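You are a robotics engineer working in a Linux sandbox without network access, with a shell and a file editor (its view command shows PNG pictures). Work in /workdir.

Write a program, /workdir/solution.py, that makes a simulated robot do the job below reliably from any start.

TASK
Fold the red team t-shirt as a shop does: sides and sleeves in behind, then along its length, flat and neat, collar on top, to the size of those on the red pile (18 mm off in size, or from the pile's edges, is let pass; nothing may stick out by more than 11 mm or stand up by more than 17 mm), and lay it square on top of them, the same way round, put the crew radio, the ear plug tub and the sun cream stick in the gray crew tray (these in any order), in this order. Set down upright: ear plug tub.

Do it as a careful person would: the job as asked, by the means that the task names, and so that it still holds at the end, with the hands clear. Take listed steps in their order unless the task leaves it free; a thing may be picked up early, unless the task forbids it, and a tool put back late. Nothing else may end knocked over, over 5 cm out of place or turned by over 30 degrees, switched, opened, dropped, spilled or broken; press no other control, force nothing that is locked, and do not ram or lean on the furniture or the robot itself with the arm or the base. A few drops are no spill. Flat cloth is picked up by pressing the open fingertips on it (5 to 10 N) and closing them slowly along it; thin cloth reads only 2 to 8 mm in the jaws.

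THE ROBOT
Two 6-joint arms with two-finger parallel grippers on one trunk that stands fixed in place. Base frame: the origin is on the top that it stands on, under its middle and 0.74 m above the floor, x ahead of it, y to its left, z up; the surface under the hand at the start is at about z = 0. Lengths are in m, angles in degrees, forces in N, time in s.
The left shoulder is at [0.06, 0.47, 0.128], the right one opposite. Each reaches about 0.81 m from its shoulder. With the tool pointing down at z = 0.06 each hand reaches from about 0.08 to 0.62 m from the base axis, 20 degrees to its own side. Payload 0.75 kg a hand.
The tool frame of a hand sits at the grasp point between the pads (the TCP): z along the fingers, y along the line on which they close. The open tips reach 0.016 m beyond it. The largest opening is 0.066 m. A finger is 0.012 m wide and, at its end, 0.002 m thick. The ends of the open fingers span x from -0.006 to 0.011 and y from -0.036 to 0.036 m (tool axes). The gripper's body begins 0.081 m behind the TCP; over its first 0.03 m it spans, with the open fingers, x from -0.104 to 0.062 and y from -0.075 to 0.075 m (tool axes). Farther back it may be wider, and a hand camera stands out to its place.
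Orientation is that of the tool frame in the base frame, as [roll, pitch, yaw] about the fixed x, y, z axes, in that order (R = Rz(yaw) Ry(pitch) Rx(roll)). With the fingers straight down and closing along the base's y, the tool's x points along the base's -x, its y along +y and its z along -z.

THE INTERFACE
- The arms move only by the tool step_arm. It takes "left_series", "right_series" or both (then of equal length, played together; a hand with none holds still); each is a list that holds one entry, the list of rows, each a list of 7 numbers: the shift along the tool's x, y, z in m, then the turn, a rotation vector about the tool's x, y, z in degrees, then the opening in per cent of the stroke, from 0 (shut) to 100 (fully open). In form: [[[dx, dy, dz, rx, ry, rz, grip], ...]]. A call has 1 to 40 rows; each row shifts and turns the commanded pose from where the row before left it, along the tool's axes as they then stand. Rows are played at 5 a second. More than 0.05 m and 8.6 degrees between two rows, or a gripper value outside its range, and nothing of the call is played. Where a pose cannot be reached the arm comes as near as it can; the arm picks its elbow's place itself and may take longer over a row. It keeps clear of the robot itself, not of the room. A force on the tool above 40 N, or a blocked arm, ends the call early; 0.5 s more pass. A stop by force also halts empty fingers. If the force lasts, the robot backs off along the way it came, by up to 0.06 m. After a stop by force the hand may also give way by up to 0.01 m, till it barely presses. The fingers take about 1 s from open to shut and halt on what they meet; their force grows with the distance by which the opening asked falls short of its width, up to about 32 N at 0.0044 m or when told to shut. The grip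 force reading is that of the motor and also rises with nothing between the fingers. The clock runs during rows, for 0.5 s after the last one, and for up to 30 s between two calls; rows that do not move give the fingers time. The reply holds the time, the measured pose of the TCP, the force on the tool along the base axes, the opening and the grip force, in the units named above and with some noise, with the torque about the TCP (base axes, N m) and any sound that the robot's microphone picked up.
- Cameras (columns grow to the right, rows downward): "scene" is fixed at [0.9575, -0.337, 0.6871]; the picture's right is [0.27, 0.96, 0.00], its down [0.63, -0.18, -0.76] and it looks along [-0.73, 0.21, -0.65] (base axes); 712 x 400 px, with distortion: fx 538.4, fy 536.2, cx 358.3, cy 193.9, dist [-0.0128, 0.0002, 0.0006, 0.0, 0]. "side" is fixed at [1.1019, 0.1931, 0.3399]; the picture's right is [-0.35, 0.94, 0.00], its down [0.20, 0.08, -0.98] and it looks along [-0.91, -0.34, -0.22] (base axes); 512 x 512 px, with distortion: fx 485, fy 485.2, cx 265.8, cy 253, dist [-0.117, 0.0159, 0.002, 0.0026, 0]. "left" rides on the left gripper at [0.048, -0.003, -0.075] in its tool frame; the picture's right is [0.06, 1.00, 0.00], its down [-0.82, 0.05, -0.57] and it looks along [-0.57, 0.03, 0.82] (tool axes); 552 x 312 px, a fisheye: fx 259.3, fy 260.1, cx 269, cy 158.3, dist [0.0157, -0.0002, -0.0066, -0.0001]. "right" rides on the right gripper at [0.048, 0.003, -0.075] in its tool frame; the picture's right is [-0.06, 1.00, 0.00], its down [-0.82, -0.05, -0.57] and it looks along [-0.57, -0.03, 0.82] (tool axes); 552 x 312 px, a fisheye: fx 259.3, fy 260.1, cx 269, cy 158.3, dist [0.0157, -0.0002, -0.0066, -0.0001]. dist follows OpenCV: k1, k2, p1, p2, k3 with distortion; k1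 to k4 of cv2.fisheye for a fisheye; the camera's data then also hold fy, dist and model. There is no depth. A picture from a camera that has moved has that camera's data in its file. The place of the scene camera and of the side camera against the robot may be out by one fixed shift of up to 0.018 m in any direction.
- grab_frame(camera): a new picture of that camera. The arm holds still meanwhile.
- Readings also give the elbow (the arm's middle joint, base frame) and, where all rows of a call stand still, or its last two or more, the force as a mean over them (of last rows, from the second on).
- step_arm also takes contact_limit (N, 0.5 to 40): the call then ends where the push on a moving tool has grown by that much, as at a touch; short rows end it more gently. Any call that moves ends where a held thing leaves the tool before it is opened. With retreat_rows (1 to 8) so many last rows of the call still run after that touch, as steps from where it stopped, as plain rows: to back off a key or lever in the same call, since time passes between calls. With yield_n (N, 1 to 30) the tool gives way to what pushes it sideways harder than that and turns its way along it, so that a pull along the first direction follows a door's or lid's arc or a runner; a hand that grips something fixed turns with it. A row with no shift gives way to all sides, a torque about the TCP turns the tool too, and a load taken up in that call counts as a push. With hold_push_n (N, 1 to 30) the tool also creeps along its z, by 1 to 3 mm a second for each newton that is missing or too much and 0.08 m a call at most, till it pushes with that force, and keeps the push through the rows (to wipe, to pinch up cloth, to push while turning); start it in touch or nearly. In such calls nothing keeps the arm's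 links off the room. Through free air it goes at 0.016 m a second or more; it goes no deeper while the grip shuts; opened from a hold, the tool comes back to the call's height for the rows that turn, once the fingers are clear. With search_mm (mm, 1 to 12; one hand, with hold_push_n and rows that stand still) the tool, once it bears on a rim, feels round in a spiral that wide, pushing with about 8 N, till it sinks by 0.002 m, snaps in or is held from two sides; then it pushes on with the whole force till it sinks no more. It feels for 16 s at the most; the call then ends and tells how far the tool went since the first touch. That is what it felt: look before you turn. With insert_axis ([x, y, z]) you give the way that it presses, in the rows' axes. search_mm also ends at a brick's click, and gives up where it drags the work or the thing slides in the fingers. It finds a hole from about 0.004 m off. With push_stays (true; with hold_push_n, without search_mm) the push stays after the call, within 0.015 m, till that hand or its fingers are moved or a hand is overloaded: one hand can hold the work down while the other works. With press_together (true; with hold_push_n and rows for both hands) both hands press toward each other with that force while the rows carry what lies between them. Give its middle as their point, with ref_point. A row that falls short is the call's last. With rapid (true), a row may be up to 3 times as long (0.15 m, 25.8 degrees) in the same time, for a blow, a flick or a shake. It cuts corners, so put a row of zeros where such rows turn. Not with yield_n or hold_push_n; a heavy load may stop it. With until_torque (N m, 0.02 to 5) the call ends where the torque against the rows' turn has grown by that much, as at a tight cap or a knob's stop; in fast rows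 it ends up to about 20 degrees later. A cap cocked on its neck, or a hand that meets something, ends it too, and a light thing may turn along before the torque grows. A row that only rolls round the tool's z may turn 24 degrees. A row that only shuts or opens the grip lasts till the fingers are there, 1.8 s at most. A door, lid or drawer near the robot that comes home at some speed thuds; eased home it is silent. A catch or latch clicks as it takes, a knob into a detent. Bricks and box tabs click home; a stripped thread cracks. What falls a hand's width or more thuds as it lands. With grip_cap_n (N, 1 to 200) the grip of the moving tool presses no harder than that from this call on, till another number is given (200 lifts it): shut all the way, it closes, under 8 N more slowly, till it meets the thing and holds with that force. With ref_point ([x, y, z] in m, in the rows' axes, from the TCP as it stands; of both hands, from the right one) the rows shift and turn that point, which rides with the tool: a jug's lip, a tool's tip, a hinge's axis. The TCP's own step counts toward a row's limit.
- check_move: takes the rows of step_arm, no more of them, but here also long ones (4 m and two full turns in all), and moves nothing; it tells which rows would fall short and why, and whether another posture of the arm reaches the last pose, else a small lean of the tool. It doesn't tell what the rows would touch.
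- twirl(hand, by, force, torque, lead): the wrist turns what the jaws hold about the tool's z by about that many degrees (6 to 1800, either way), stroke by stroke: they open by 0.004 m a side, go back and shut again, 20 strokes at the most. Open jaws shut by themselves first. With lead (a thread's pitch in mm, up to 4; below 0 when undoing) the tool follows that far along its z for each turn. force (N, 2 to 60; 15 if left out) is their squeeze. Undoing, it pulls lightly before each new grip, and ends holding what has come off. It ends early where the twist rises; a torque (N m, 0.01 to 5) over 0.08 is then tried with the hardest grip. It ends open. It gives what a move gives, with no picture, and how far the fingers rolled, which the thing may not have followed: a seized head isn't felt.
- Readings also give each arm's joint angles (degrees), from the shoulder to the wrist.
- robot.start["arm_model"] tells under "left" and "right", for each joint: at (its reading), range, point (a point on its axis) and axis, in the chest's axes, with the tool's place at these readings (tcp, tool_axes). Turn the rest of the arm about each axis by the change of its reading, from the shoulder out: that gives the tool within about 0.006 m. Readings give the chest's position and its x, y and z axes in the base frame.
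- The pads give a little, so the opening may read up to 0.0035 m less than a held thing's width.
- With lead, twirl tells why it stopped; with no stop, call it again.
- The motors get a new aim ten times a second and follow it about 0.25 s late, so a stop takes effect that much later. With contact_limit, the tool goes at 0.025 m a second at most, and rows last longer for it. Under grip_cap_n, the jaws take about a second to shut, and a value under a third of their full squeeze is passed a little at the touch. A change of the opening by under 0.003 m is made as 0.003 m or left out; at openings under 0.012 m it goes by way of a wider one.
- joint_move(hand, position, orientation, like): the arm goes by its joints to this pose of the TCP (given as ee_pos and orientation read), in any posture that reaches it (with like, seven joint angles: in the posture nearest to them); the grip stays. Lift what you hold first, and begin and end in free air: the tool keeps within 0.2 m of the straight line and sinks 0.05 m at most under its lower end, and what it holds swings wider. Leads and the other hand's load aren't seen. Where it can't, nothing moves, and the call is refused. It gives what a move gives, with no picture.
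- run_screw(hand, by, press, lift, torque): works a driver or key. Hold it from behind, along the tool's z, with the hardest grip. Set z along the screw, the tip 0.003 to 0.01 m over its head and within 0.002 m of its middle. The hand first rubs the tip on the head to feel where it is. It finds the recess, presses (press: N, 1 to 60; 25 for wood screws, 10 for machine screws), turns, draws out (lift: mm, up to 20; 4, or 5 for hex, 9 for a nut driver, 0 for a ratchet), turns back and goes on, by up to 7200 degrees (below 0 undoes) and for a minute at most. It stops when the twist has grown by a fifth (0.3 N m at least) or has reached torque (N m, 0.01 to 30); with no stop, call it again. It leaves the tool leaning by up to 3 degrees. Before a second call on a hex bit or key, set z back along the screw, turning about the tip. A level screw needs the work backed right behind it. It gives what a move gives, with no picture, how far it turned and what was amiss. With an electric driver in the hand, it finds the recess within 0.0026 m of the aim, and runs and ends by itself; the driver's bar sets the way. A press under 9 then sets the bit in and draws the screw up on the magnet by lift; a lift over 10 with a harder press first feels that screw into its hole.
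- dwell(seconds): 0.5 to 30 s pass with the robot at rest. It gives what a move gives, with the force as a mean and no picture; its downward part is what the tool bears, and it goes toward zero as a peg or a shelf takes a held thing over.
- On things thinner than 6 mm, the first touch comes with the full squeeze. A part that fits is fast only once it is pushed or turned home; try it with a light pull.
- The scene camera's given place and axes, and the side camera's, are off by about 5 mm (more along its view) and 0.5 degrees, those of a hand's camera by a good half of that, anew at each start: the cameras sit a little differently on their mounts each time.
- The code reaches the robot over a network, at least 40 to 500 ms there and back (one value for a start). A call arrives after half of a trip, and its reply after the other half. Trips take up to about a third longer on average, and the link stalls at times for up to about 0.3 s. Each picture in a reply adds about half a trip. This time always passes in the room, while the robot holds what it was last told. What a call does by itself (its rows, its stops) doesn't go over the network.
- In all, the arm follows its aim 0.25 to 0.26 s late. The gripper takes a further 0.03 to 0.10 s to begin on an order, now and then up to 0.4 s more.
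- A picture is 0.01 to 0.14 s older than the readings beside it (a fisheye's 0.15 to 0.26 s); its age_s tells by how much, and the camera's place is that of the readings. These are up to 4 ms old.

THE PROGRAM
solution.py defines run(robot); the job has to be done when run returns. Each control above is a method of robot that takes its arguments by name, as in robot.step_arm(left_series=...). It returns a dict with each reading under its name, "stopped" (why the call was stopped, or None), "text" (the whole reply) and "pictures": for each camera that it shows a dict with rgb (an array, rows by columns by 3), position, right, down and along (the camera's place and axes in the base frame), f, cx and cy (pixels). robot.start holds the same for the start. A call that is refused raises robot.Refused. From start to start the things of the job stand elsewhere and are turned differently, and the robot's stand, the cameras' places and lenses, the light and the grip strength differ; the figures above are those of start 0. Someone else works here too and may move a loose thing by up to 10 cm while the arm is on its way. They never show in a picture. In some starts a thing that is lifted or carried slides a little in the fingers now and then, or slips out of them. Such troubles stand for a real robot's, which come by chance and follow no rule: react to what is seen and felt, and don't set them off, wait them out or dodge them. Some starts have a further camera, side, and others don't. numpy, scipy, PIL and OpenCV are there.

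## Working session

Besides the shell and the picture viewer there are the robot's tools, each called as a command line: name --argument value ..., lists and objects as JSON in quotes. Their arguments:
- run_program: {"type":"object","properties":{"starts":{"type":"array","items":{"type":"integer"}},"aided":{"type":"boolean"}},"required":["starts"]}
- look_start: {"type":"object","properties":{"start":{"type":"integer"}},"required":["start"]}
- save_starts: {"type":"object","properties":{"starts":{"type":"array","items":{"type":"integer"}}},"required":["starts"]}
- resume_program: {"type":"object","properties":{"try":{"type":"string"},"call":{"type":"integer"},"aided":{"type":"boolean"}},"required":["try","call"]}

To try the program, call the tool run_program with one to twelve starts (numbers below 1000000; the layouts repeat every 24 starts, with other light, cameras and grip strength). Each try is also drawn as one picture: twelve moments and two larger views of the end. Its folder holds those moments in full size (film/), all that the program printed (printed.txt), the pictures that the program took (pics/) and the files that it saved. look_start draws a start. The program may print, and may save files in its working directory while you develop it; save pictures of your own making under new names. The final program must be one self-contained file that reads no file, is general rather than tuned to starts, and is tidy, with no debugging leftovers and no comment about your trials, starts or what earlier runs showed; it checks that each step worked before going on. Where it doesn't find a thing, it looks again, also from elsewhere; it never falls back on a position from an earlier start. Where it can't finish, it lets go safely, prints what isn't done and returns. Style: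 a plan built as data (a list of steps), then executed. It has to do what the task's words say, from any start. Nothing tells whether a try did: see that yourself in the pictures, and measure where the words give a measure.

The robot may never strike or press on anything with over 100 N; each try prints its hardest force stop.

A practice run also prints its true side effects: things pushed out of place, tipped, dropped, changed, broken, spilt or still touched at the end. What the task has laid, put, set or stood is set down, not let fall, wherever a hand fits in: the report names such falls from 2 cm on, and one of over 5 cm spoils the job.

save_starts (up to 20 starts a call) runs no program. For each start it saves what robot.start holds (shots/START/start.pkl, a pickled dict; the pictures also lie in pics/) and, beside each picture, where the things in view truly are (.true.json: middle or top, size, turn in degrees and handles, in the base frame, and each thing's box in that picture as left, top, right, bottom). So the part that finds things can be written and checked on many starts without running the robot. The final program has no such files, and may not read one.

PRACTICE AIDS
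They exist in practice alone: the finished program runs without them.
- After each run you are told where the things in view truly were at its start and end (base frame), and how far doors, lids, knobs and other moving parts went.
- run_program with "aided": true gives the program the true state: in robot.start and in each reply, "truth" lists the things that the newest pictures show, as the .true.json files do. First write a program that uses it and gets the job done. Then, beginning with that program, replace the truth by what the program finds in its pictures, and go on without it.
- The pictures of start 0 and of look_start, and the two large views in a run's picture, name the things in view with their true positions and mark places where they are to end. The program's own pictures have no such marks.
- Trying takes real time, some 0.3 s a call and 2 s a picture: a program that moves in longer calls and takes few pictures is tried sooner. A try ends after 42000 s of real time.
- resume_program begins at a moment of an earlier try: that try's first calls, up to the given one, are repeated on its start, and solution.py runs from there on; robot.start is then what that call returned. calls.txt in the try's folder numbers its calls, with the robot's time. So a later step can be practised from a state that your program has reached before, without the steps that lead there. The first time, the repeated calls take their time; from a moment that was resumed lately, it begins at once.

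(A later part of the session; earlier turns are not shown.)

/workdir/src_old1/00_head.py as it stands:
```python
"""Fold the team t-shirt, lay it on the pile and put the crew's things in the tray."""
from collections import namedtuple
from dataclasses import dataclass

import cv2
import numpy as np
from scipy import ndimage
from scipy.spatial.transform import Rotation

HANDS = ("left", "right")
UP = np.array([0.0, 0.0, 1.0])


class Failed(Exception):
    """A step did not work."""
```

```bash
cd /workdir && cat src/00_head.py src/10_geometry.py src/20_arm.py src/50_fold.py
```

```text
"""Fold the team t-shirt, lay it on the pile and put the crew's things in the tray."""
import re
from collections import namedtuple
from dataclasses import astuple, dataclass, field, replace
from itertools import takewhile

import cv2
import numpy as np
from scipy import ndimage, optimize
from scipy.spatial.transform import Rotation

HANDS = ("left", "right")
UP = np.array([0.0, 0.0, 1.0])


class Failed(Exception):
    """A step did not work."""


class Blocked(Failed):
    """The robot ended a move early."""


class Moved(Failed):
    """A thing has been moved since it was last seen, so the step has to begin again."""


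# ---------------------------------------------------------------- geometry

def turn(vector):
    """Rotation matrix of a rotation vector in degrees."""
    return cv2.Rodrigues(np.radians(np.asarray(vector, float)))[0]


def turn_of(matrix):
    """Rotation vector in degrees of a rotation matrix."""
    return Rotation.from_matrix(matrix).as_rotvec(degrees=True)


def heading(yaw):
    """Level unit vector that points yaw degrees to the left of straight ahead."""
    return np.array([np.cos(np.radians(yaw)), np.sin(np.radians(yaw)), 0.0])


def unit(vector):
    return vector / (np.linalg.norm(vector, axis=-1, keepdims=True) + 1e-12)


def tool_axes(yaw=0.0, lean=0.0, roll=0.0):
    """Fingers down and the camera facing yaw; the tips lean ahead of it and roll to its left."""
    return turn(UP * yaw) @ turn([roll, 0, 0]) @ turn([0, -lean, 0]) @ np.diag([-1.0, 1.0, -1.0])


@dataclass
class Frame:
    """A place and a direction on the table: u runs along yaw, v to its left."""
    x: float
    y: float
    yaw: float

    def at(self, u, v, z=0.0):
        return np.array([self.x, self.y, z]) + u * heading(self.yaw) + v * heading(self.yaw + 90)

    def shifted(self, u, v=0.0):
        return Frame(*self.at(u, v)[:2], self.yaw)

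    def to_table(self, points):
        return np.asarray(points) @ turn(UP * self.yaw)[:2, :2].T + [self.x, self.y]

    def to_own(self, points):
        return (np.asarray(points)[..., :2] - [self.x, self.y]) @ turn(UP * self.yaw)[:2, :2]


def off_by(frame, goal, along, aside, turned):
    """The squares of how far a frame is from a goal, each in units of what may pass."""
    return ((np.r_[goal.to_own(frame.at(0, 0)), frame.yaw - goal.yaw] / [along, aside, turned]) ** 2).sum()


def side_distances(points, polygon):
    """The distance from each point to each side of a polygon."""
    sides = np.roll(polygon, -1, 0) - polygon
    offsets = points[:, None] - polygon[None]
    along = np.clip((offsets * sides).sum(-1) / ((sides ** 2).sum(-1) + 1e-12), 0, 1)
    return np.linalg.norm(offsets - along[..., None] * sides, axis=-1)


def points_along(polygon, count=100):
    """Evenly spaced points round a polygon."""
    closed = np.vstack([polygon, polygon[:1]])
    way = np.r_[0, np.cumsum(np.linalg.norm(np.diff(closed, axis=0), axis=1))]
    return np.stack([np.interp(np.arange(count) * way[-1] / count, way, column) for column in closed.T], 1)


def robust_fit(residuals_for, start, spread, scales):
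    """Gauss-Newton fit with a Cauchy loss, held to start by a prior of the given spread.

    residuals_for(x) pairs up the data at x and returns the residual function for these pairs.
    """
    x, spread = np.array(start, float), np.asarray(spread, float)
    for scale in scales:
        residuals = residuals_for(x)
        r = residuals(x)
        jacobian = np.stack([(residuals(x + step) - r) * 1e3 for step in np.diag(spread * 1e-3)], 1)
        weighted = jacobian.T / (1 + (r / scale) ** 2) / max(scale, 1.0) ** 2
        x -= spread * np.linalg.solve(weighted @ jacobian + np.eye(len(x)), weighted @ r + (x - start) / spread)
    return x, residuals_for(x)(x)


# ---------------------------------------------------------------- arms

UPPER_ARM, ELBOW_OFFSET, FOREARM, HAND = 0.306, 11.31, 0.300, 0.200
TIP = 0.016                     # fingertips beyond the TCP
STROKE = 0.066
WRIST_REACH = 0.594             # from the shoulder, short of a stretched arm
BASE_CLEARANCE = 0.18           # of the gripper's body from the shoulder's axis
ROW_TIME, ROW_SHIFT, ROW_TURN, ROWS_PER_CALL = 0.2, 0.049, 8.4, 40
TRAVEL = 0.22                   # speed through free air

# Where a hand is to be: the point between the fingertips, the tool's axes, the opening.
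Pose = namedtuple("Pose", "tip axes opening", defaults=(None, None, None))
Stop = namedtuple("Stop", "reason rows_left")


class Arm:
    """One arm: its kinematics, the errors of its readings, and the sag and friction of its joints."""

    # Joint offsets (degrees), shift of the base, shift and turn of the camera on its mount.
    ERROR_SPREAD = np.array([0.7, 0.4, 0.5, 2, 2, 4, 0.005, 0.002, 0.002, 0.002, 0.002, 0.002, 0.3, 0.3, 0.3])

    def __init__(self, name):
        self.name = name
        self.side = 1 if name == "left" else -1
        self.shoulder = np.array([0.06, 0.47 * self.side, 0.128])
        self.rest_pose = Pose(np.array([0.24, 0.36 * self.side, 0.24]), tool_axes(), STROKE)
        self.errors = np.zeros(len(self.ERROR_SPREAD))
        self.aim = None             # the TCP pose that the robot was last told
        self.aim_guessed = True
        self.pose = None            # the true pose that this aim is meant to give
        self.trend = np.zeros(6)    # the way in which each joint last moved, -1 to 1

    def forward(self, q):
        """TCP and tool axes for joint angles in degrees."""
        waist = turn(UP * q[0])
        forearm = waist @ turn([0, q[1] + q[2], 0])
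        axes = forearm @ turn(UP * q[3]) @ turn([0, q[4], 0]) @ turn(UP * q[5])
        upper = waist @ turn([0, q[1] + ELBOW_OFFSET, 0])
        return self.shoulder + UPPER_ARM * upper[:, 2] + FOREARM * forearm[:, 2] + HAND * axes[:, 2], axes

    def inverse(self, tcp, axes):
        wrist = tcp - HAND * axes[:, 2] - self.shoulder
        bend = np.arccos(np.clip((wrist @ wrist - UPPER_ARM ** 2 - FOREARM ** 2) / (2 * UPPER_ARM * FOREARM), -1, 1))
        upper = (np.arctan2(np.hypot(*wrist[:2]), wrist[2])
                 - np.arctan2(FOREARM * np.sin(bend), UPPER_ARM + FOREARM * np.cos(bend)))
        waist, upper, bend = np.degrees([np.arctan2(wrist[1], wrist[0]), upper, bend])
        m = (turn(UP * waist) @ turn([0, upper + bend, 0])).T @ axes
        wrist_angles = np.arctan2(m[1, 2], m[0, 2]), np.arccos(np.clip(m[2, 2], -1, 1)), np.arctan2(m[2, 1], -m[2, 0])
        return np.array([waist, upper - ELBOW_OFFSET, bend + ELBOW_OFFSET, *np.degrees(wrist_angles)])

    def read(self, reply):
        """TCP and tool axes as the motors tell them."""
        return (np.array(reply[self.name + "_ee_pos"]),
                Rotation.from_euler("xyz", reply[self.name + "_orientation"], degrees=True).as_matrix())

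    def true_tcp(self, q, errors=None):
        errors = self.errors if errors is None else errors
        tcp, axes = self.forward(q + errors[:6])
        return tcp + errors[6:9], axes

    def true_pose(self, reply):
        tcp, axes = self.true_tcp(self.inverse(*self.read(reply)))
        return Pose(tcp + TIP * axes[:, 2], axes, reply[self.name + "_width"])

    def joints_for(self, pose):
        return self.inverse(pose.tip - TIP * pose.axes[:, 2] - self.errors[6:9], pose.axes) - self.errors[:6]

    def stretch(self, tip, axes):
        return np.linalg.norm(tip - (TIP + HAND) * axes[:, 2] - self.errors[6:9] - self.shoulder)

    def reaches(self, pose):
        """Whether a pose near the table is within the arm's stretch and clear of its base."""
        body = pose.tip - 0.1 * pose.axes[:, 2] - self.shoulder
        return self.stretch(pose.tip, pose.axes) < WRIST_REACH and np.hypot(*body[:2]) > BASE_CLEARANCE

    def within_reach(self, pose):
        """The pose, tilted about the fingertips just as far as it takes to reach it."""
        axes, outward = pose.axes, unit(pose.tip - self.shoulder)
        for _ in range(360):
            if self.stretch(pose.tip, axes) <= WRIST_REACH:
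                return pose._replace(axes=axes)
            axes = turn(0.25 * unit(np.cross(axes[:, 2], outward))) @ axes
        raise Failed(f"the {self.name} hand cannot reach {np.round(pose.tip, 2)}")

    def lean_to_reach(self, tip, yaw):
        """The least lean with which the fingertips get to tip, or else come nearest."""
        return min(range(46), key=lambda lean: max(self.stretch(tip, tool_axes(yaw, lean)), WRIST_REACH - 0.008))

    def aim_for(self, q):
        """The TCP pose to command so that the joints come to rest at q despite sag and friction."""
        upper, forearm = np.sin(np.radians([q[1] + ELBOW_OFFSET, q[1] + q[2]]))
        direction = self.forward(q)[1][:, 2]
        ahead, aside = direction @ heading(q[0]), direction @ heading(q[0] + 90)
        sag = np.array([0, 0.16 + 0.8 * upper + 0.63 * forearm + 0.18 * ahead, 0.28 * forearm + 0.2 * ahead,
                        -0.45 * aside * forearm, 0, 0])
        friction = np.array([0.07, 0.12 + 0.5 * abs(sag[1]), 0.28 + 0.3 * abs(sag[2]), 0.13, 0.18, 0.14])
        return self.forward(q - sag + friction * self.trend)

    def row_to(self, pose, rapid):
        """The step_arm row that leads to pose; the arm's state is carried on to it."""
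        q = self.joints_for(pose)
        self.trend = np.clip(self.trend + (q - self.joints_for(self.pose)) / 0.1, -1, 1)
        tcp, axes = self.aim_for(q)
        shift, rotation = self.aim[1].T @ (tcp - self.aim[0]), turn_of(self.aim[1].T @ axes)
        for part, limit in ((shift, ROW_SHIFT), (rotation, ROW_TURN)):
            part *= min(1.0, limit * (3 if rapid else 1) / (np.linalg.norm(part) + 1e-12))
        self.aim, self.pose = (self.aim[0] + self.aim[1] @ shift, self.aim[1] @ turn(rotation)), pose
        return [float(value) for value in (*shift, *rotation, np.clip(100 * pose.opening / STROKE, 0, 100))]


def between(a, b, share):
    return Pose(a.tip + share * (b.tip - a.tip), a.axes @ turn(share * turn_of(a.axes.T @ b.axes)), b.opening)


class Rig:
    """The robot, moved by true fingertip poses in the base frame."""

    def __init__(self, robot):
        self.robot = robot
        self.reply = robot.start
        self.arms = {name: Arm(name) for name in HANDS}
        self.scene_errors = np.zeros(6)
        for arm in self.arms.values():
            self.resume_from_reading(arm)

    def resume_from_reading(self, arm):
        opening = arm.pose.opening if arm.pose else self.width(arm.name)
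        arm.trend, arm.pose = np.zeros(6), arm.true_pose(self.reply)._replace(opening=opening)
        arm.aim, arm.aim_guessed = arm.aim_for(arm.inverse(*arm.read(self.reply))), True

    def where(self, hand):
        return self.arms[hand].true_pose(self.reply)

    def width(self, hand):
        return self.reply[hand + "_width"]

    def jump(self, hand, pose):
        """Go through free air by the joints, which also makes the commanded pose known exactly."""
        arm = self.arms[hand]
        joints = arm.joints_for(pose)
        tcp, axes = arm.forward(joints)
        angles = Rotation.from_matrix(axes).as_euler("xyz", degrees=True)
        try:
            self.reply = self.robot.joint_move(hand=hand, position=tcp.tolist(), orientation=angles.tolist(),
                                               like=np.insert(joints, 2, 0).tolist())
        except self.robot.Refused:
            return self.move({hand: [pose._replace(opening=None)]}, speed=TRAVEL)
        arm.aim, arm.aim_guessed, arm.trend = (tcp, axes), False, np.zeros(6)
        arm.pose = pose._replace(opening=arm.pose.opening)
        if self.reply["stopped"]:
            self.resume_from_reading(arm)
            raise Failed(f"the {hand} arm was stopped: {self.reply['stopped']}")

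    def route(self, ways, speed=0.15, turn_speed=35.0, rest=0, start=None):
        """One pose a row for each hand, straight from way point to way point, the hands in step.

        What a way point leaves out stays as it was.
        """
        rows = {hand: [start[hand][-1] if start else self.arms[hand].pose] for hand in ways}
        for points in zip(*ways.values()):
            legs = {hand: (rows[hand][-1], Pose(*(old if new is None else new
                                                  for old, new in zip(rows[hand][-1], point))))
                    for hand, point in zip(ways, points)}
            seconds = max(max(np.linalg.norm(b.tip - a.tip) / speed,
                              np.linalg.norm(turn_of(a.axes.T @ b.axes)) / turn_speed) for a, b in legs.values())
            count = max(1, int(np.ceil(seconds / ROW_TIME - 0.01)))
            for hand, (a, b) in legs.items():
                rows[hand] += [between(a, b, (i + 1) / count) for i in range(count)]
        return {hand: (start[hand] if start else []) + poses[1:] + poses[-1:] * rest for hand, poses in rows.items()}

    def play(self, rows, **options):
        """Play one pose a row. Returns the Stop if the robot ends early."""
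        rows = {hand: [self.arms[hand].within_reach(pose) for pose in poses] for hand, poses in rows.items()}
        for first in range(0, len(next(iter(rows.values()))), ROWS_PER_CALL):
            series = {hand + "_series": [[self.arms[hand].row_to(pose, options.get("rapid"))
                                          for pose in poses[first:first + ROWS_PER_CALL]]] for hand, poses in rows.items()}
            self.reply = self.robot.step_arm(**series, **options)
            reason = self.reply["stopped"] or ("out of reach" if "out of reach" in self.reply["text"] else None)
            if reason:
                for hand in rows:
                    self.resume_from_reading(self.arms[hand])
                row = re.search(r"row (\d+)", reason)
                played = first + max(1, int(row[1]) - 1 if row else 0)
                return Stop(reason, {hand: poses[played:] for hand, poses in rows.items()})
        return None

    def run(self, rows, **options):
        stop = self.play(rows, **options)
        if stop:
            raise Blocked(f"the move ended early: {stop.reason}")

    def move(self, ways, **pace):
        self.run(self.route(ways, **pace))

    def park(self, hands=HANDS):
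        self.move({hand: [self.arms[hand].rest_pose] for hand in hands}, speed=TRAVEL)
        for hand in hands:
            if self.arms[hand].aim_guessed:
                self.jump(hand, self.arms[hand].rest_pose)

    def look(self, camera):
        picture = self.robot.grab_frame(camera=camera)["pictures"][camera]
        return View(self, camera, picture)


# ---------------------------------------------------------------- folding

FOLDED_LENGTH = 0.254
# For each side, from the shirt's axis, at the shoulder and at the hem. The outer flap's fold opens a little when lifted.
FOLD_LINE = {-1: np.array([0.094, 0.0945]), 1: np.array([0.086, 0.0945])}
FOLDED_EDGE = np.array([0.096, 0.0955, 0.0975])     # where a folded side ends: at the shoulder, half way, at the hem
COLLAR_X = 0.07                 # as near as the hands can work beside the trunk
AXIS_Y = {-1: -0.016, 1: -0.005}                # after each side fold, so that both hands reach the next grips
LAYING_DRAG = np.array([0.025, 0.045])          # keeps the body taut, off the flap, while that is laid
CREEP = 0.016                   # how far a fold ends beyond the fingertips that laid it
UNROLLING = 0.33                # the share of a drag by which the other side's fold rolls open
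CLOTH_IN_JAWS = 0.002
FULL_SQUEEZE, EASY_SQUEEZE = 200, 10


def in_turn(points):
    """Way points that name both hands' poses, as one way for each hand."""
    return {hand: [point[hand] for point in points] for hand in points[0]}


def closing(pose):
    """Rows that shut the fingers slowly. The hand stirs a little, so that no row waits for the fingers."""
    rows = [pose._replace(opening=opening) for opening in np.arange(pose.opening - 0.007, 0.0125, -0.007)]
    return rows + [rows[-1]._replace(opening=0, tip=rows[-1].tip + 0.0002 * (-1) ** i * UP) for i in range(4)]


def work_cloth(rig, rows, **options):
    """Play rows, and tell whether these hands then have cloth.

    One layer that escapes the jaws stops the robot; it goes on as long as they hold more.
    """
    while True:
        stop = rig.play(rows, **options)
        held = all(rig.width(hand) >= CLOTH_IN_JAWS for hand in rows)
        if stop and "left the tool" not in stop.reason:
            raise Blocked(f"the move ended early: {stop.reason}")
        if not stop or not held:
            return held
        rows = stop.rows_left


def carry(rig, way, rapid=False, **pace):
    """Move pinched cloth with an easy grip. Under a hard one it can work into a pad and cling to it."""
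    if not work_cloth(rig, rig.route(in_turn(way), **pace), grip_cap_n=EASY_SQUEEZE, rapid=rapid):
        raise Failed("the shirt has slipped out of the fingers")


def check_unmoved(job, views):
    """Look for the shirt anew if these views have it elsewhere than it was."""
    before = job.shirt
    frame, _ = match_outline(views + [job.rig.look("scene")], RED, before.own_outline(), [before.frame.yaw],
                             [placed(PILE_OUTLINE, job.pile)])
    if np.abs(before.frame.to_own(frame.at(0, 0))).max() > 0.018:
        if np.abs(find_shirt(job, replace(before, frame=frame)).outline() - before.outline()).max() > 0.018:
            raise Moved("the shirt keeps being moved")
        job.shirt = before


def pinch(job, grips, opening):
    """Press the open fingertips on the cloth and close them slowly along it, harder if that brings up nothing."""
    rig = job.rig
    check_unmoved(job, look_from(rig, {hand: Pose(grip.tip + 0.10 * UP, grip.axes, STROKE) for hand, grip in grips.items()}))
    depth = 0.006
    for _ in range(4):
        rig.move({hand: [Pose(grip.tip + 0.022 * UP, grip.axes, opening)] for hand, grip in grips.items()}, speed=0.2, rest=1)
        rows = rig.route({hand: [Pose(grip.tip - depth * UP, grip.axes)] for hand, grip in grips.items()}, speed=0.05, rest=1)
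        rows = {hand: poses + closing(poses[-1]) for hand, poses in rows.items()}
        rows = rig.route({hand: [Pose(grip.tip + 0.008 * UP)] for hand, grip in grips.items()}, speed=0.05, rest=1, start=rows)
        try:
            if work_cloth(rig, rows, grip_cap_n=FULL_SQUEEZE):
                return
        except Blocked:
            continue
        depth = min(depth + 0.0045, 0.015)
        grips = {hand: grip for hand, grip in grips.items() if rig.width(hand) < CLOTH_IN_JAWS}
    raise Failed("the cloth does not come up between the fingers")


def leave_fold(rig, outward):
    """Let go of a fold that has been laid down, away from the cloth."""
    rig.move({hand: [Pose(arm.pose.tip + away * outward + rise * UP, None, opening)
                     for away, rise, opening in ((0.004, 0, 0.019), (0.012, 0, 0.026), (0.022, 0.006, None),
                                                 (0.03, 0.03, None), (0.025, 0.12, None))]
              for hand, arm in rig.arms.items()}, speed=0.12)
    rig.park()


def draw_near(job):
    """Slide the open shirt toward the robot under the fingertips, to leave room for the pile beyond it."""
    rig = job.rig
    for _ in range(3):
        frame = job.shirt.frame
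        goal = Frame(min(frame.x, COLLAR_X), np.clip(frame.y, 0, 0.1), np.clip(frame.yaw, -2, 2))
        if np.all(np.abs(np.subtract(astuple(frame), astuple(goal))) < [0.015, 0.012, 3]):
            return
        way = [{hand: Pose(place.at(0.12, 0.12 * arm.side, z), tool_axes(place.yaw), STROKE) for hand, arm in rig.arms.items()}
               for place, z in ((frame, 0.1), (frame, 0.02), (frame, -0.003), (goal, -0.003), (goal, 0.02), (goal, 0.1))]
        rig.move(in_turn(way[:2]), speed=TRAVEL)
        rig.move(in_turn(way[2:5]), speed=0.06)
        rig.move(in_turn(way[5:]), speed=TRAVEL)
        find_shirt(job, Shirt(goal))
    raise Failed("the shirt does not slide")


def fold_side(job, side):
    """Lift the fold line at shoulder and hem till side and sleeve hang, then lay the line outward over them."""
    if not job.shirt.edges:
        draw_near(job)
    rig, shirt, frame = job.rig, job.shirt, job.shirt.frame
    shoulder_u, hem_u = 0.055, SHIRT_LENGTH - 0.039
    drag = max(side * (AXIS_Y[side] - frame.y) - CREEP, *LAYING_DRAG)
    line = FOLD_LINE[side]
    if shirt.edges:
        line = line + np.clip((FOLDED_EDGE - shirt.edges[-side])[::2], -0.008, 0.008) - UNROLLING * (drag - 0.04)
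    flap = [SLEEVE_HALF_WIDTH, BODY_HALF_WIDTH] - line
    height, travel = flap + [0.012, 0.035], flap + [0.022, 0.06]
    hands = HANDS[::-side]      # at the shoulder, at the hem
    spots = [frame.at(u, side * v, CLOTH_Z) for u, v in zip((shoulder_u, hem_u), line)]
    leans = [rig.arms[hand].lean_to_reach(spot, frame.yaw) for hand, spot in zip(hands, spots)]

    def taut(inward, z, slack, roll):
        """Both hands, with the fold line stretched between them."""
        v = side * (line - inward)
        run = np.sqrt((hem_u - shoulder_u + 0.003 - 0.6 * slack) ** 2 - (v[1] - v[0]) ** 2 - (z[1] - z[0]) ** 2)
        tilt, yaw = np.degrees(np.arctan2([z[0] - z[1], v[1] - v[0]], run)) + [0, frame.yaw]
        return {hands[0]: Pose(frame.at(hem_u + slack - run, v[0], z[0]), tool_axes(yaw, leans[0] - tilt)),
                hands[1]: Pose(frame.at(hem_u + slack, v[1], z[1]), tool_axes(yaw, leans[1] - tilt / 2, -side * roll))}

    pinch(job, {hand: Pose(spot, tool_axes(frame.yaw, lean)) for hand, spot, lean in zip(hands, spots, leans)}, 0.04)
    up = [taut((travel - LAYING_DRAG) * share ** 1.6, 0.011 + (height - 0.011) * share, 0.005 * share, 30 * share)
          for share in (0.2, 0.45, 0.72, 1)]
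    down = [taut(travel * (1 - out) - LAYING_DRAG, height + (0.013 - height) * sunk, 0.005 * (1 - out), 30 * min(1, 2.4 - 2 * out))
            for out, sunk in ((0.12, 0.14), (0.4, 0.62), (0.6, 0.76), (0.8, 0.88), (1, 1))]
    carry(rig, up, speed=0.17, rest=1)
    carry(rig, down + [taut(-drag, np.full(2, 0.013), 0, 12)], speed=0.15)
    leave_fold(rig, heading(frame.yaw + side * 90))
    find_shirt(job, replace(shirt, frame=frame.shifted(0, side * (drag + CREEP)), edges={**shirt.edges, side: FOLDED_EDGE}))


# The stroke that gathers the lower half under the upper one: the fold's way along the shirt, and its height.
GATHERING_STROKE = [(-0.025, 0.04), (-0.07, 0.09), (-0.135, 0.118), (-0.235, 0.125), (-0.14, 0.118), (-0.065, 0.08),
                    (-0.028, 0.035), (-0.017, 0.02)]


def across(rig, shirt, frame, along, z, spread=0.0):
    """Both hands on a line across the shirt, each near its side and closing along the shirt."""
    return {hand: Pose(frame.at(along, arm.side * (shirt.edge(arm.side, FOLDED_LENGTH) - 0.02 + spread), z),
                       tool_axes(frame.yaw - 90 * arm.side, 33)) for hand, arm in rig.arms.items()}


def fold_length(job):
    """Lift the shirt across its middle, draw the lower half in behind the upper one and lay the fold down again."""
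    rig, shirt, frame = job.rig, job.shirt, job.shirt.frame
    pinch(job, across(rig, shirt, frame, FOLDED_LENGTH, CLOTH_Z), 0.05)
    carry(rig, [across(rig, shirt, frame, FOLDED_LENGTH + along, z, 0.002) for along, z in GATHERING_STROKE], speed=0.17)
    leave_fold(rig, heading(frame.yaw))
    edges = {side: shirt.edge(side, np.linspace(SHOULDER_U, FOLDED_LENGTH, 3)) + 0.002 for side in shirt.edges}
    find_shirt(job, Shirt(frame.shifted(0.01), FOLDED_LENGTH - 0.01, edges))
```

```bash
cd /workdir && cat src/60_pile.py src/80_plan.py src/90_run.py
```

```text
# ---------------------------------------------------------------- the pile
# The pile stands where only the left hand reaches. It is pushed to where both do, and back afterwards.

PILE_OUTLINE = prism([(-0.111, 0.092), (-0.088, 0.102), (0.02, 0.102), (0.110, 0.091), (0.116, 0.018), (0.106, -0.098),
                      (-0.04, -0.107), (-0.090, -0.106), (-0.100, -0.091), (-0.119, -0.091)], 0.008, 0.031)
PILE_HEIGHT = 0.041
PILE_OFFSET = 0.005             # of its outline's origin beyond the middle of its top
PILE_GAP = 0.025                # left between the shirt's fold and the pile
# A face to push on: the way in which that moves the pile, how far from its middle the fingertips then are,
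# and how far before it they come down.
Face = namedtuple("Face", "way depth gap")
LEFT_FACE, RIGHT_FACE = Face(-93, 0.104, 0.02), Face(95, 0.101, 0.02)
NEAR_FACE, FAR_FACE = Face(0, 0.122, 0.02), Face(178, 0.127, 0.03)
# A push: its length, the way's bend (1/m) at its start and end, and by how many degrees the way slants to the face.
Push = namedtuple("Push", "length first last slant")
PUSH_STATIONS = 10
FETCHING_PUSH, RETURNING_PUSH = 0.12, 0.19      # the longest between two looks
TURNING_ARM = 0.011             # a push this far beside the middle bends the pile's way by 1/m
# The fingertips push as low as they can, since higher up they climb the pile's sloping sides.
PUSH_CLEARANCE = 0.002
TIP_CORNERS = np.array([-0.002, 0.0085])        # along the tool's x
PILE_LOOKS = [(0.26, 0.45, 0.28, 0), (0.28, 0.28, 0.28, -10), (0.32, 0.58, 0.26, 10)]


def look_over(rig, frame, hand="left"):
    """A picture with all of the pile in it."""
    way = frame.at(0, 0) - rig.arms[hand].shoulder
    yaw, far = np.degrees(np.arctan2(way[1], way[0])), np.clip(np.hypot(*way[:2]) - 0.36, 0, 0.25)
    tip = frame.at(0, 0, 0.28 - 0.12 * far) - (0.08 + 0.36 * far) * heading(yaw)
    return look_from(rig, {hand: Pose(tip, tool_axes(yaw, 92 * far - 15), STROKE)})


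def on_pile(shirt, pile):
    """The shirt as it would lie square on the pile."""
    return replace(shirt, frame=pile.shifted(-PILE_OFFSET - shirt.length / 2), level=PILE_HEIGHT)


def fit_pile(job, views, guess):
    """Fit the pile's frame, by the shirt's outline once that lies on top."""
    if not job.shirt.level:
        return fit_place(views, RED, PILE_OUTLINE, guess)
    fit = fit_shirt(views, on_pile(job.shirt, guess))
    return fit._replace(values=fit.values.frame.shifted(PILE_OFFSET + fit.values.length / 2))


def find_pile(job):
    """Look down on the pile where it is thought to be, or else search for it."""
    rig = job.rig
    taken = [] if job.shirt.level else [job.shirt.outline()]
    for look in [None] * bool(job.pile) + PILE_LOOKS:
        guess = job.pile
        if look:
            views = look_from(rig, {"left": Pose(np.array(look[:3]), tool_axes(look[3], -10), STROKE)})
            guess, score = match_outline(views, RED, PILE_OUTLINE, range(-45, 46, 5), taken)
            if score < 0.45:
                continue
        fit = fit_pile(job, look_over(rig, guess), guess)
        if fit.seen > 0.45:
            job.pile = fit.values
            return job.pile
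    raise Failed("the pile is not to be seen")


def note_pile(job):
    job.pile_home = find_pile(job)
    job.rig.park(["left"])


def pushed_along(pile, face, push):
    """The frames through which a push on one face moves the pile."""
    share = np.linspace(0, 1, PUSH_STATIONS + 1)
    yaws = pile.yaw + np.degrees(push.length * (push.first * share + (push.last - push.first) * share ** 2 / 2))
    way = np.radians((yaws[1:] + yaws[:-1]) / 2 + face.way + push.slant)
    x, y = np.cumsum(np.c_[[pile.x, pile.y], np.stack([np.cos(way), np.sin(way)]) * push.length / PUSH_STATIONS], 1)
    return [Frame(*values) for values in zip(x, y, yaws)]


def plan_push(pile, face, cost):
    """The push whose frames have the least cost, the shorter and straighter the better."""
    def effort(values):
        push = Push(*values)
        return cost(pushed_along(pile, face, push)) + push.length * (1 + (push.first ** 2 + push.last ** 2) / 4 + push.slant ** 2 / 25)

    starts = [(length, first, last, 1) for length in np.arange(0.02, 0.55, 0.04) for first in (-3, -1, 1, 3) for last in (-3, -1, 1, 3)]
    bounds = [(0, 0.55), (-4, 4), (-4, 4), (-7, 7)]
    return Push(*optimize.minimize(effort, min(starts, key=effort), bounds=bounds, method="L-BFGS-B").x)


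def at_face(job, hand, face, pile, aside, gap=0.0):
    """The pose with both open fingertips at the foot of a face, or None if that is out of reach."""
    arm, yaw = job.rig.arms[hand], pile.yaw + face.way
    foot = pile.at(0, 0, PUSH_CLEARANCE + job.push_lift) - (face.depth + gap) * heading(yaw) - aside * heading(yaw + 90)
    best_lean = 18 if face is LEFT_FACE and not job.shirt.level else 28
    for lean in sorted(range(8, 51, 2), key=lambda lean: abs(lean - best_lean)):
        axes = tool_axes(yaw - 180, -lean) if face is FAR_FACE else tool_axes(yaw, lean)
        pose = Pose(foot - min(TIP_CORNERS * axes[2, 0]) * UP, axes, STROKE)
        if arm.reaches(pose):
            return pose
    return None


def pushing_way(job, face, push):
    """The hand that gets farther with a push and its poses, from just before the face on. None if neither reaches."""
    frames = pushed_along(job.pile, face, push)
    best_aside = TURNING_ARM * (push.first + push.last) / 2 + face.depth * np.tan(np.radians(push.slant))
    for aside in np.clip(best_aside + np.array([0, -0.02, 0.02, -0.04, 0.04, -0.07, 0.07]), -0.05, 0.05):
        ways = {hand: list(takewhile(bool, [at_face(job, hand, face, frames[0], aside, face.gap)]
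                                     + [at_face(job, hand, face, frame, aside) for frame in frames])) for hand in HANDS}
        hand = max(HANDS, key=lambda hand: len(ways[hand]))
        if len(ways[hand]) > 3:
            return hand, ways[hand]
    return None


def push_pile(job, face, push, longest):
    """Do the first part of a push and look where the pile has got to."""
    rig, share = job.rig, min(1, longest / max(push.length, 0.001))
    push = push._replace(length=share * push.length + job.push_extra, last=push.first + share * (push.last - push.first))
    frames, found = pushed_along(job.pile, face, push), pushing_way(job, face, push)
    if not found:
        raise Failed("no hand reaches the side of the pile")
    hand, (start, *way) = found
    if hand == "right":
        rig.park(["left"])
    rig.move({hand: [start._replace(tip=start.tip + 0.12 * UP), start._replace(tip=start.tip + 0.03 * UP)]}, speed=0.2)
    stop = rig.play(rig.route({hand: [start] + way}, speed=0.08))
    tip = rig.where(hand).tip
    caught = stop and np.linalg.norm(tip - start.tip) < face.gap + 0.03
    job.push_lift = min(job.push_lift + 0.002, 0.006) if caught else 0
    job.pile = frames[min(range(len(way)), key=lambda i: np.linalg.norm(way[i].tip - tip))]
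    back = -0.02 * heading(job.pile.yaw + face.way)
    rig.move({hand: [Pose(tip + back + 0.008 * UP), Pose(tip + back + 0.12 * UP)]}, speed=0.2)
    if hand == "right" or stop:
        rig.park([hand])
    fell_short = off_by(find_pile(job), frames[0], 0.002, 0.002, 1) < 1 and not stop
    job.push_extra = min(job.push_extra + 0.006, 0.018) if fell_short else 0


def fetch_pile(job):
    """Push the pile round the gathered shirt till it stands in line with it, just beyond its fold."""
    shirt = job.shirt
    job.pile_home = find_pile(job)
    goal = shirt.frame.shifted(shirt.length + PILE_GAP + 0.118)
    keep_clear = points_along(shirt.outline()[:, :2], 40)

    def crowding(frames):
        room = min((np.abs(pile.to_own(keep_clear)) - [0.118, 0.105]).max(1).min() for pile in frames[2::2])
        return (max(0, 0.018 - room) / 0.003) ** 2

    def toward(goal, *passes):
        return lambda frames: off_by(frames[-1], goal, *passes) + crowding(frames)

    corner = Frame(*goal.at(0.004, 0.265)[:2], goal.yaw + 4)
    for _ in range(16):
        along, aside = goal.to_own(job.pile.at(0, 0))
        if along < 0.05 and abs(aside) < 0.008 and abs(job.pile.yaw - goal.yaw) < 4.5:
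            return job.rig.park(["left"])
        if aside > 0.285:
            face, cost = LEFT_FACE, toward(corner, 0.04, 0.005, 4)
        elif aside > 0.22 and along < -0.005:
            face, cost = NEAR_FACE, toward(corner, 0.005, 0.03, 3)
        else:
            face, cost = LEFT_FACE if aside > 0 else RIGHT_FACE, toward(goal, 0.012, 0.004, 2)
        push_pile(job, face, plan_push(job.pile, face, cost), FETCHING_PUSH)
    raise Failed("the pile does not get in line with the shirt")


# The fold's way onto the pile, one point a row: along the pile from its middle, and the height.
# It climbs steeply, so as not to shove the pile's top shirt along, and briskly, so that the side folds stay shut.
LAYING_STROKE = [(-0.152, 0.035), (-0.146, 0.058), (-0.136, 0.083), (-0.122, 0.112), (-0.106, 0.15), (-0.092, 0.2),
                 (-0.077, 0.266), (-0.035, 0.245), (0.006, 0.205), (0.045, 0.165), (0.069, 0.132), (0.082, 0.109),
                 (0.092, 0.089), (0.099, 0.074), (0.103, 0.06)]


def check_on_pile(job, tolerance):
    """Look down on both sides of the shirt; its edges have to be this near to the pile's.

    From these places both ends look nearer than they are, for the pile's foot shows and the fold is round.
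    """
    views = look_from(job.rig, {hand: Pose(job.pile.at(-0.15, 0.11 * arm.side, 0.2), tool_axes(job.pile.yaw), STROKE)
                                for hand, arm in job.rig.arms.items()})
    job.rig.park()
    fit = fit_shirt(views, job.shirt)
    job.shirt = fit.values
    corners = job.pile.shifted(-PILE_OFFSET - 0.01).to_own(job.shirt.outline())
    if fit.seen < 0.5 or np.abs(np.r_[corners.max(0), -corners.min(0)] - [0.122, 0.1075] * 2).max() > tolerance:
        raise Failed("the shirt does not lie square on the pile")


def lay_on_pile(job):
    """Draw the fold up over the pile to its far edge. The near edge smooths out the lower half."""
    rig, pile = job.rig, job.pile
    shirt = find_shirt(job, job.shirt)
    room = shirt.frame.to_own(pile.at(-NEAR_FACE.depth, 0))[0]
    pinch(job, across(rig, shirt, shirt.frame, min(shirt.length - 0.014, room - 0.026), CLOTH_Z + 0.004), 0.04)
    carry(rig, [across(rig, shirt, pile, along, z, 0.002) for along, z in LAYING_STROKE], rapid=True, speed=0.7, turn_speed=100)
    leave_fold(rig, heading(pile.yaw))
    job.shirt = on_pile(replace(shirt, edges=dict.fromkeys(shirt.edges, FOLDED_EDGE), skew=0), pile)
    check_on_pile(job, 0.035)


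def smooth_shirt(job):
    """Stroke outward over both ends with the open fingertips, which lays down side folds that stand up."""
    rig, frame, z = job.rig, job.shirt.frame, PILE_HEIGHT + 0.024
    for u in (0.068, 0.19):
        way = [{hand: Pose(frame.at(u, arm.side * v, z + rise), tool_axes(frame.yaw - 90 * arm.side, 38), 0.06)
                for hand, arm in rig.arms.items()} for v, rise in ((0.06, 0.065), (0.06, 0.01), (0.06, 0), (0.135, 0), (0.17, 0.065))]
        rig.move(in_turn(way[:2]), speed=TRAVEL)
        rig.move(in_turn(way[2:4]), speed=0.08)
        rig.move(in_turn(way[4:]), speed=TRAVEL)
    rig.park()
    check_on_pile(job, 0.018)


def return_pile(job):
    home = job.pile_home

    def cost(frames):
        return off_by(frames[-1], home, 0.008, 0.008, 4)

    for _ in range(16):
        if off_by(job.pile, home, 0.011, 0.011, 5) < 1:
            break
        beyond_reach = next((way for way in np.arange(0, 0.3, 0.01)
                             if at_face(job, "left", RIGHT_FACE, job.pile.shifted(0, way), 0, RIGHT_FACE.gap)), 0)
        if beyond_reach:
            face, push = RIGHT_FACE, Push(beyond_reach + 0.035, 0.6, 0.6, 3)
        else:
            choices = [(face, plan_push(job.pile, face, cost)) for face in (RIGHT_FACE, FAR_FACE, LEFT_FACE)]
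            face, push = min((choice for choice in choices if pushing_way(job, *choice)), default=(RIGHT_FACE, Push(0, 0, 0, 0)),
                             key=lambda choice: cost(pushed_along(job.pile, *choice)))
            if cost(pushed_along(job.pile, face, push)) > cost([job.pile]) - 0.8:
                break
        # No hand gets at the near face there, so the pile must not be pushed too far in.
        push_pile(job, face, push, max(0.025, 0.7 * push.length) if face is FAR_FACE else RETURNING_PUSH)
    job.rig.park(["left"])
    if np.hypot(job.pile.x - home.x, job.pile.y - home.y) > 0.04 or abs(job.pile.yaw - home.yaw) > 25:
        raise Failed("the pile is not back in its place")


# ---------------------------------------------------------------- the plan

@dataclass
class Job:
    """The robot and what has been seen of the things."""
    rig: Rig
    shirt: Shirt = None
    pile: Frame = None
    pile_home: Frame = None
    push_lift: float = 0.0          # of the fingertips, after they have caught on the table
    push_extra: float = 0.0         # added to the next push, after one that did not move the pile
    tray: Frame = None
    places: dict = field(default_factory=dict)


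Step = namedtuple("Step", "name what action arguments needs")

PLAN = [
    Step("shirt", "find the open shirt", find_open_shirt, (), None),
    Step("pile", "find the pile", note_pile, (), "shirt"),
    Step("right", "fold the right side and sleeve in behind", fold_side, (-1,), "pile"),
    Step("left", "fold the left side and sleeve in behind", fold_side, (1,), "right"),
    Step("length", "fold the shirt along its length", fold_length, (), "left"),
    Step("fetch", "bring the pile within reach of both hands", fetch_pile, (), "length"),
    Step("lay", "lay the shirt square on the pile", lay_on_pile, (), "fetch"),
    Step("smooth", "smooth the shirt flat and square on the pile", smooth_shirt, (), "lay"),
    Step("return", "push the pile back to its place", return_pile, (), "length"),
    Step("stick", "put the sun cream stick in the tray", put_in_tray, (STICK,), "shirt"),
    Step("tub", "stand the ear plug tub in the tray", put_in_tray, (TUB,), "shirt"),
    Step("radio", "put the crew radio in the tray", put_in_tray, (RADIO,), "shirt"),
    Step("tray", "see that all three are in the tray", check_tray, (), "shirt"),
]


def let_go(rig):
    """Lower what the hands hold, open them and bring them clear."""
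    for hand, arm in rig.arms.items():
        try:
            if arm.pose.opening == 0 and rig.width(hand) >= CLOTH_IN_JAWS:
                rig.play(rig.route({hand: [Pose(arm.pose.tip * [1, 1, 0] + 0.01 * UP)]}, speed=0.05), contact_limit=12)
            raise_hand(rig, hand)
            rig.jump(hand, arm.rest_pose)
        except (Failed, rig.robot.Refused) as trouble:
            print(f"The {hand} hand could not be brought clear: {trouble}")


def perform(job, step, tries=3):
    try:
        step.action(job, *step.arguments)
    except Moved:
        if tries == 1:
            raise
        perform(job, step, tries - 1)


def run(robot):
    job, done = Job(Rig(robot)), {None}
    for step in PLAN:
        if step.needs not in done:
            print(f"Not done: {step.what}")
            continue
        try:
            perform(job, step)
            done.add(step.name)
        except (Failed, robot.Refused) as trouble:
            print(f"Not done: {step.what} ({trouble})")
            let_go(job.rig)
```

```bash
cd /workdir && export OMP_NUM_THREADS=1 && cat dev/so.py && python dev/so.py 097 && python dev/so.py 099
```

```text
# so.py run: outline of the finished stack from the looks during the return (median of several views): size and stick-out per side
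import sys; sys.path.insert(0,'/workdir/dev')
from rp import *
from tl import top
from multiprocessing import Pool
def redmask(im):
    im=im.astype(float); red=(im[...,2]>1.25*im[...,1])&(im[...,2]>45); dark=(im.max(-1)<110)&~red
    return red,ndimage.binary_dilation(ndimage.binary_opening(dark,iterations=2),iterations=3)
def one(d):
    nm=d.split('/')[-1].replace('_start','/')
    try:
        rig,views=load(d)
        pairs=[(a,b) for a,b in zip(views,views[1:]) if a.camera=='left' and b.camera=='right' and b.n==a.n+1 and abs(tip(a)[1]-tip(b)[1])<8 and abs(tip(a)[0][2]-.2)<.012 and a.n>100]
        lv=[v for v in views if v.camera=='left' and v.n>pairs[-1][1].n][-3:]
        S=Shirt(Frame(0,0,0),.244,{1:np.array([.11,.106,.1]),-1:np.array([.11,.106,.1])}); R=[];W=[]
        for v in lv:
            q,_=match_outline([v],RED,PILE_OUTLINE,range(-45,46,5)); f=fit_shirt([v],on_pile(S,q)).values; q=f.frame.shifted(f.length/2+.008)
            im=top(cam(v),q.x,q.y,q.yaw,0.052,box=False); r,k=redmask(im); R.append(r&~k); W.append(~k)
        m=np.sum(R,0)>0.5*np.maximum(np.sum(W,0),0.5); m=ndimage.binary_fill_holes(ndimage.binary_opening(m)); L,n=ndimage.label(m); m=L==L[160,160]
        P=(160-np.argwhere(m)).astype(float); best=None
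        for a in np.radians(np.arange(-8,8.1,.25)):
            Q=P@np.array([[np.cos(a),-np.sin(a)],[np.sin(a),np.cos(a)]]); ar=np.ptp(Q,axis=0).prod()
            if best is None or ar<best[0]: best=ar,Q,a
        size=np.ptp(best[1],axis=0)+1; out=[]
        Q=P
        for ax,s in ((0,-1),(0,1),(1,1),(1,-1)):
            o=np.round(Q[:,1-ax]); e=np.array([(s*Q[o==k,ax]).max() for k in np.unique(o)]); out.append(int(e.max()-np.median(e)))
        cs,_=cv2.findContours(m.astype(np.uint8),0,1); cv2.drawContours(im,cs,-1,(0,255,255),1); cv2.putText(im,nm,(2,12),0,0.45,(255,0,0),1)
        return f'{nm} size {size[0]:.0f}x{size[1]:.0f} fill {m.sum()/size.prod():.2f} beyond median edge: near,far,left,right {out}',im
    except Exception as e: return f'{nm} {e!r}',np.zeros((320,320,3),np.uint8)
if __name__=='__main__':
    ds=[d for a in sys.argv[1:] for d in sorted(glob.glob(f'/workdir/runs/{a}*'))]
    rows=Pool(4).map(one,ds); print('\n'.join(r[0] for r in rows)); ims=[r[1] for r in rows]
    while len(ims)%4: ims.append(np.zeros_like(ims[0]))
    cv2.imwrite('/workdir/view/a.png',np.vstack([np.hstack(ims[i:i+4]) for i in range(0,len(ims),4)]))
097/240 size 247x211 fill 0.93 beyond median edge: near,far,left,right [3, 2, 4, 6]
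097/241 size 251x221 fill 0.90 beyond median edge: near,far,left,right [8, 2, 8, 7]
097/242 size 252x225 fill 0.88 beyond median edge: near,far,left,right [9, 4, 6, 14]
097/243 size 253x223 fill 0.88 beyond median edge: near,far,left,right [12, 3, 8, 8]
097/244 size 252x218 fill 0.90 beyond median edge: near,far,left,right [12, 2, 7, 7]
097/245 size 247x211 fill 0.92 beyond median edge: near,far,left,right [7, 2, 5, 6]
097/246 size 252x227 fill 0.86 beyond median edge: near,far,left,right [13, 9, 11, 12]
097/247 size 251x225 fill 0.89 beyond median edge: near,far,left,right [11, 1, 6, 9]
097/248 size 250x217 fill 0.91 beyond median edge: near,far,left,right [7, 1, 11, 6]
097/249 size 254x217 fill 0.88 beyond median edge: near,far,left,right [12, 1, 7, 11]
097/250 size 247x222 fill 0.90 beyond median edge: near,far,left,right [4, 2, 8, 9]
097/251 size 258x226 fill 0.87 beyond median edge: near,far,left,right [15, 7, 9, 14]
099/276 size 248x219 fill 0.90 beyond median edge: near,far,left,right [6, 3, 9, 8]
099/277 size 254x216 fill 0.91 beyond median edge: near,far,left,right [9, 2, 3, 8]
099/278 size 251x237 fill 0.87 beyond median edge: near,far,left,right [12, 2, 11, 13]
099/279 size 253x224 fill 0.89 beyond median edge: near,far,left,right [10, 2, 7, 9]
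099/280 size 250x219 fill 0.91 beyond median edge: near,far,left,right [13, 3, 5, 6]
099/281 size 251x225 fill 0.88 beyond median edge: near,far,left,right [9, 2, 8, 9]
099/282 size 250x214 fill 0.92 beyond median edge: near,far,left,right [3, 6, 5, 7]
099/283 size 250x223 fill 0.89 beyond median edge: near,far,left,right [11, 2, 8, 9]
099/284 size 250x214 fill 0.91 beyond median edge: near,far,left,right [8, 2, 6, 8]
099/285 size 250x216 fill 0.90 beyond median edge: near,far,left,right [11, 3, 5, 8]
099/286 size 252x227 fill 0.86 beyond median edge: near,far,left,right [11, 3, 9, 14]
099/287 size 250x216 fill 0.89 beyond median edge: near,far,left,right [6, 4, 6, 11]
```

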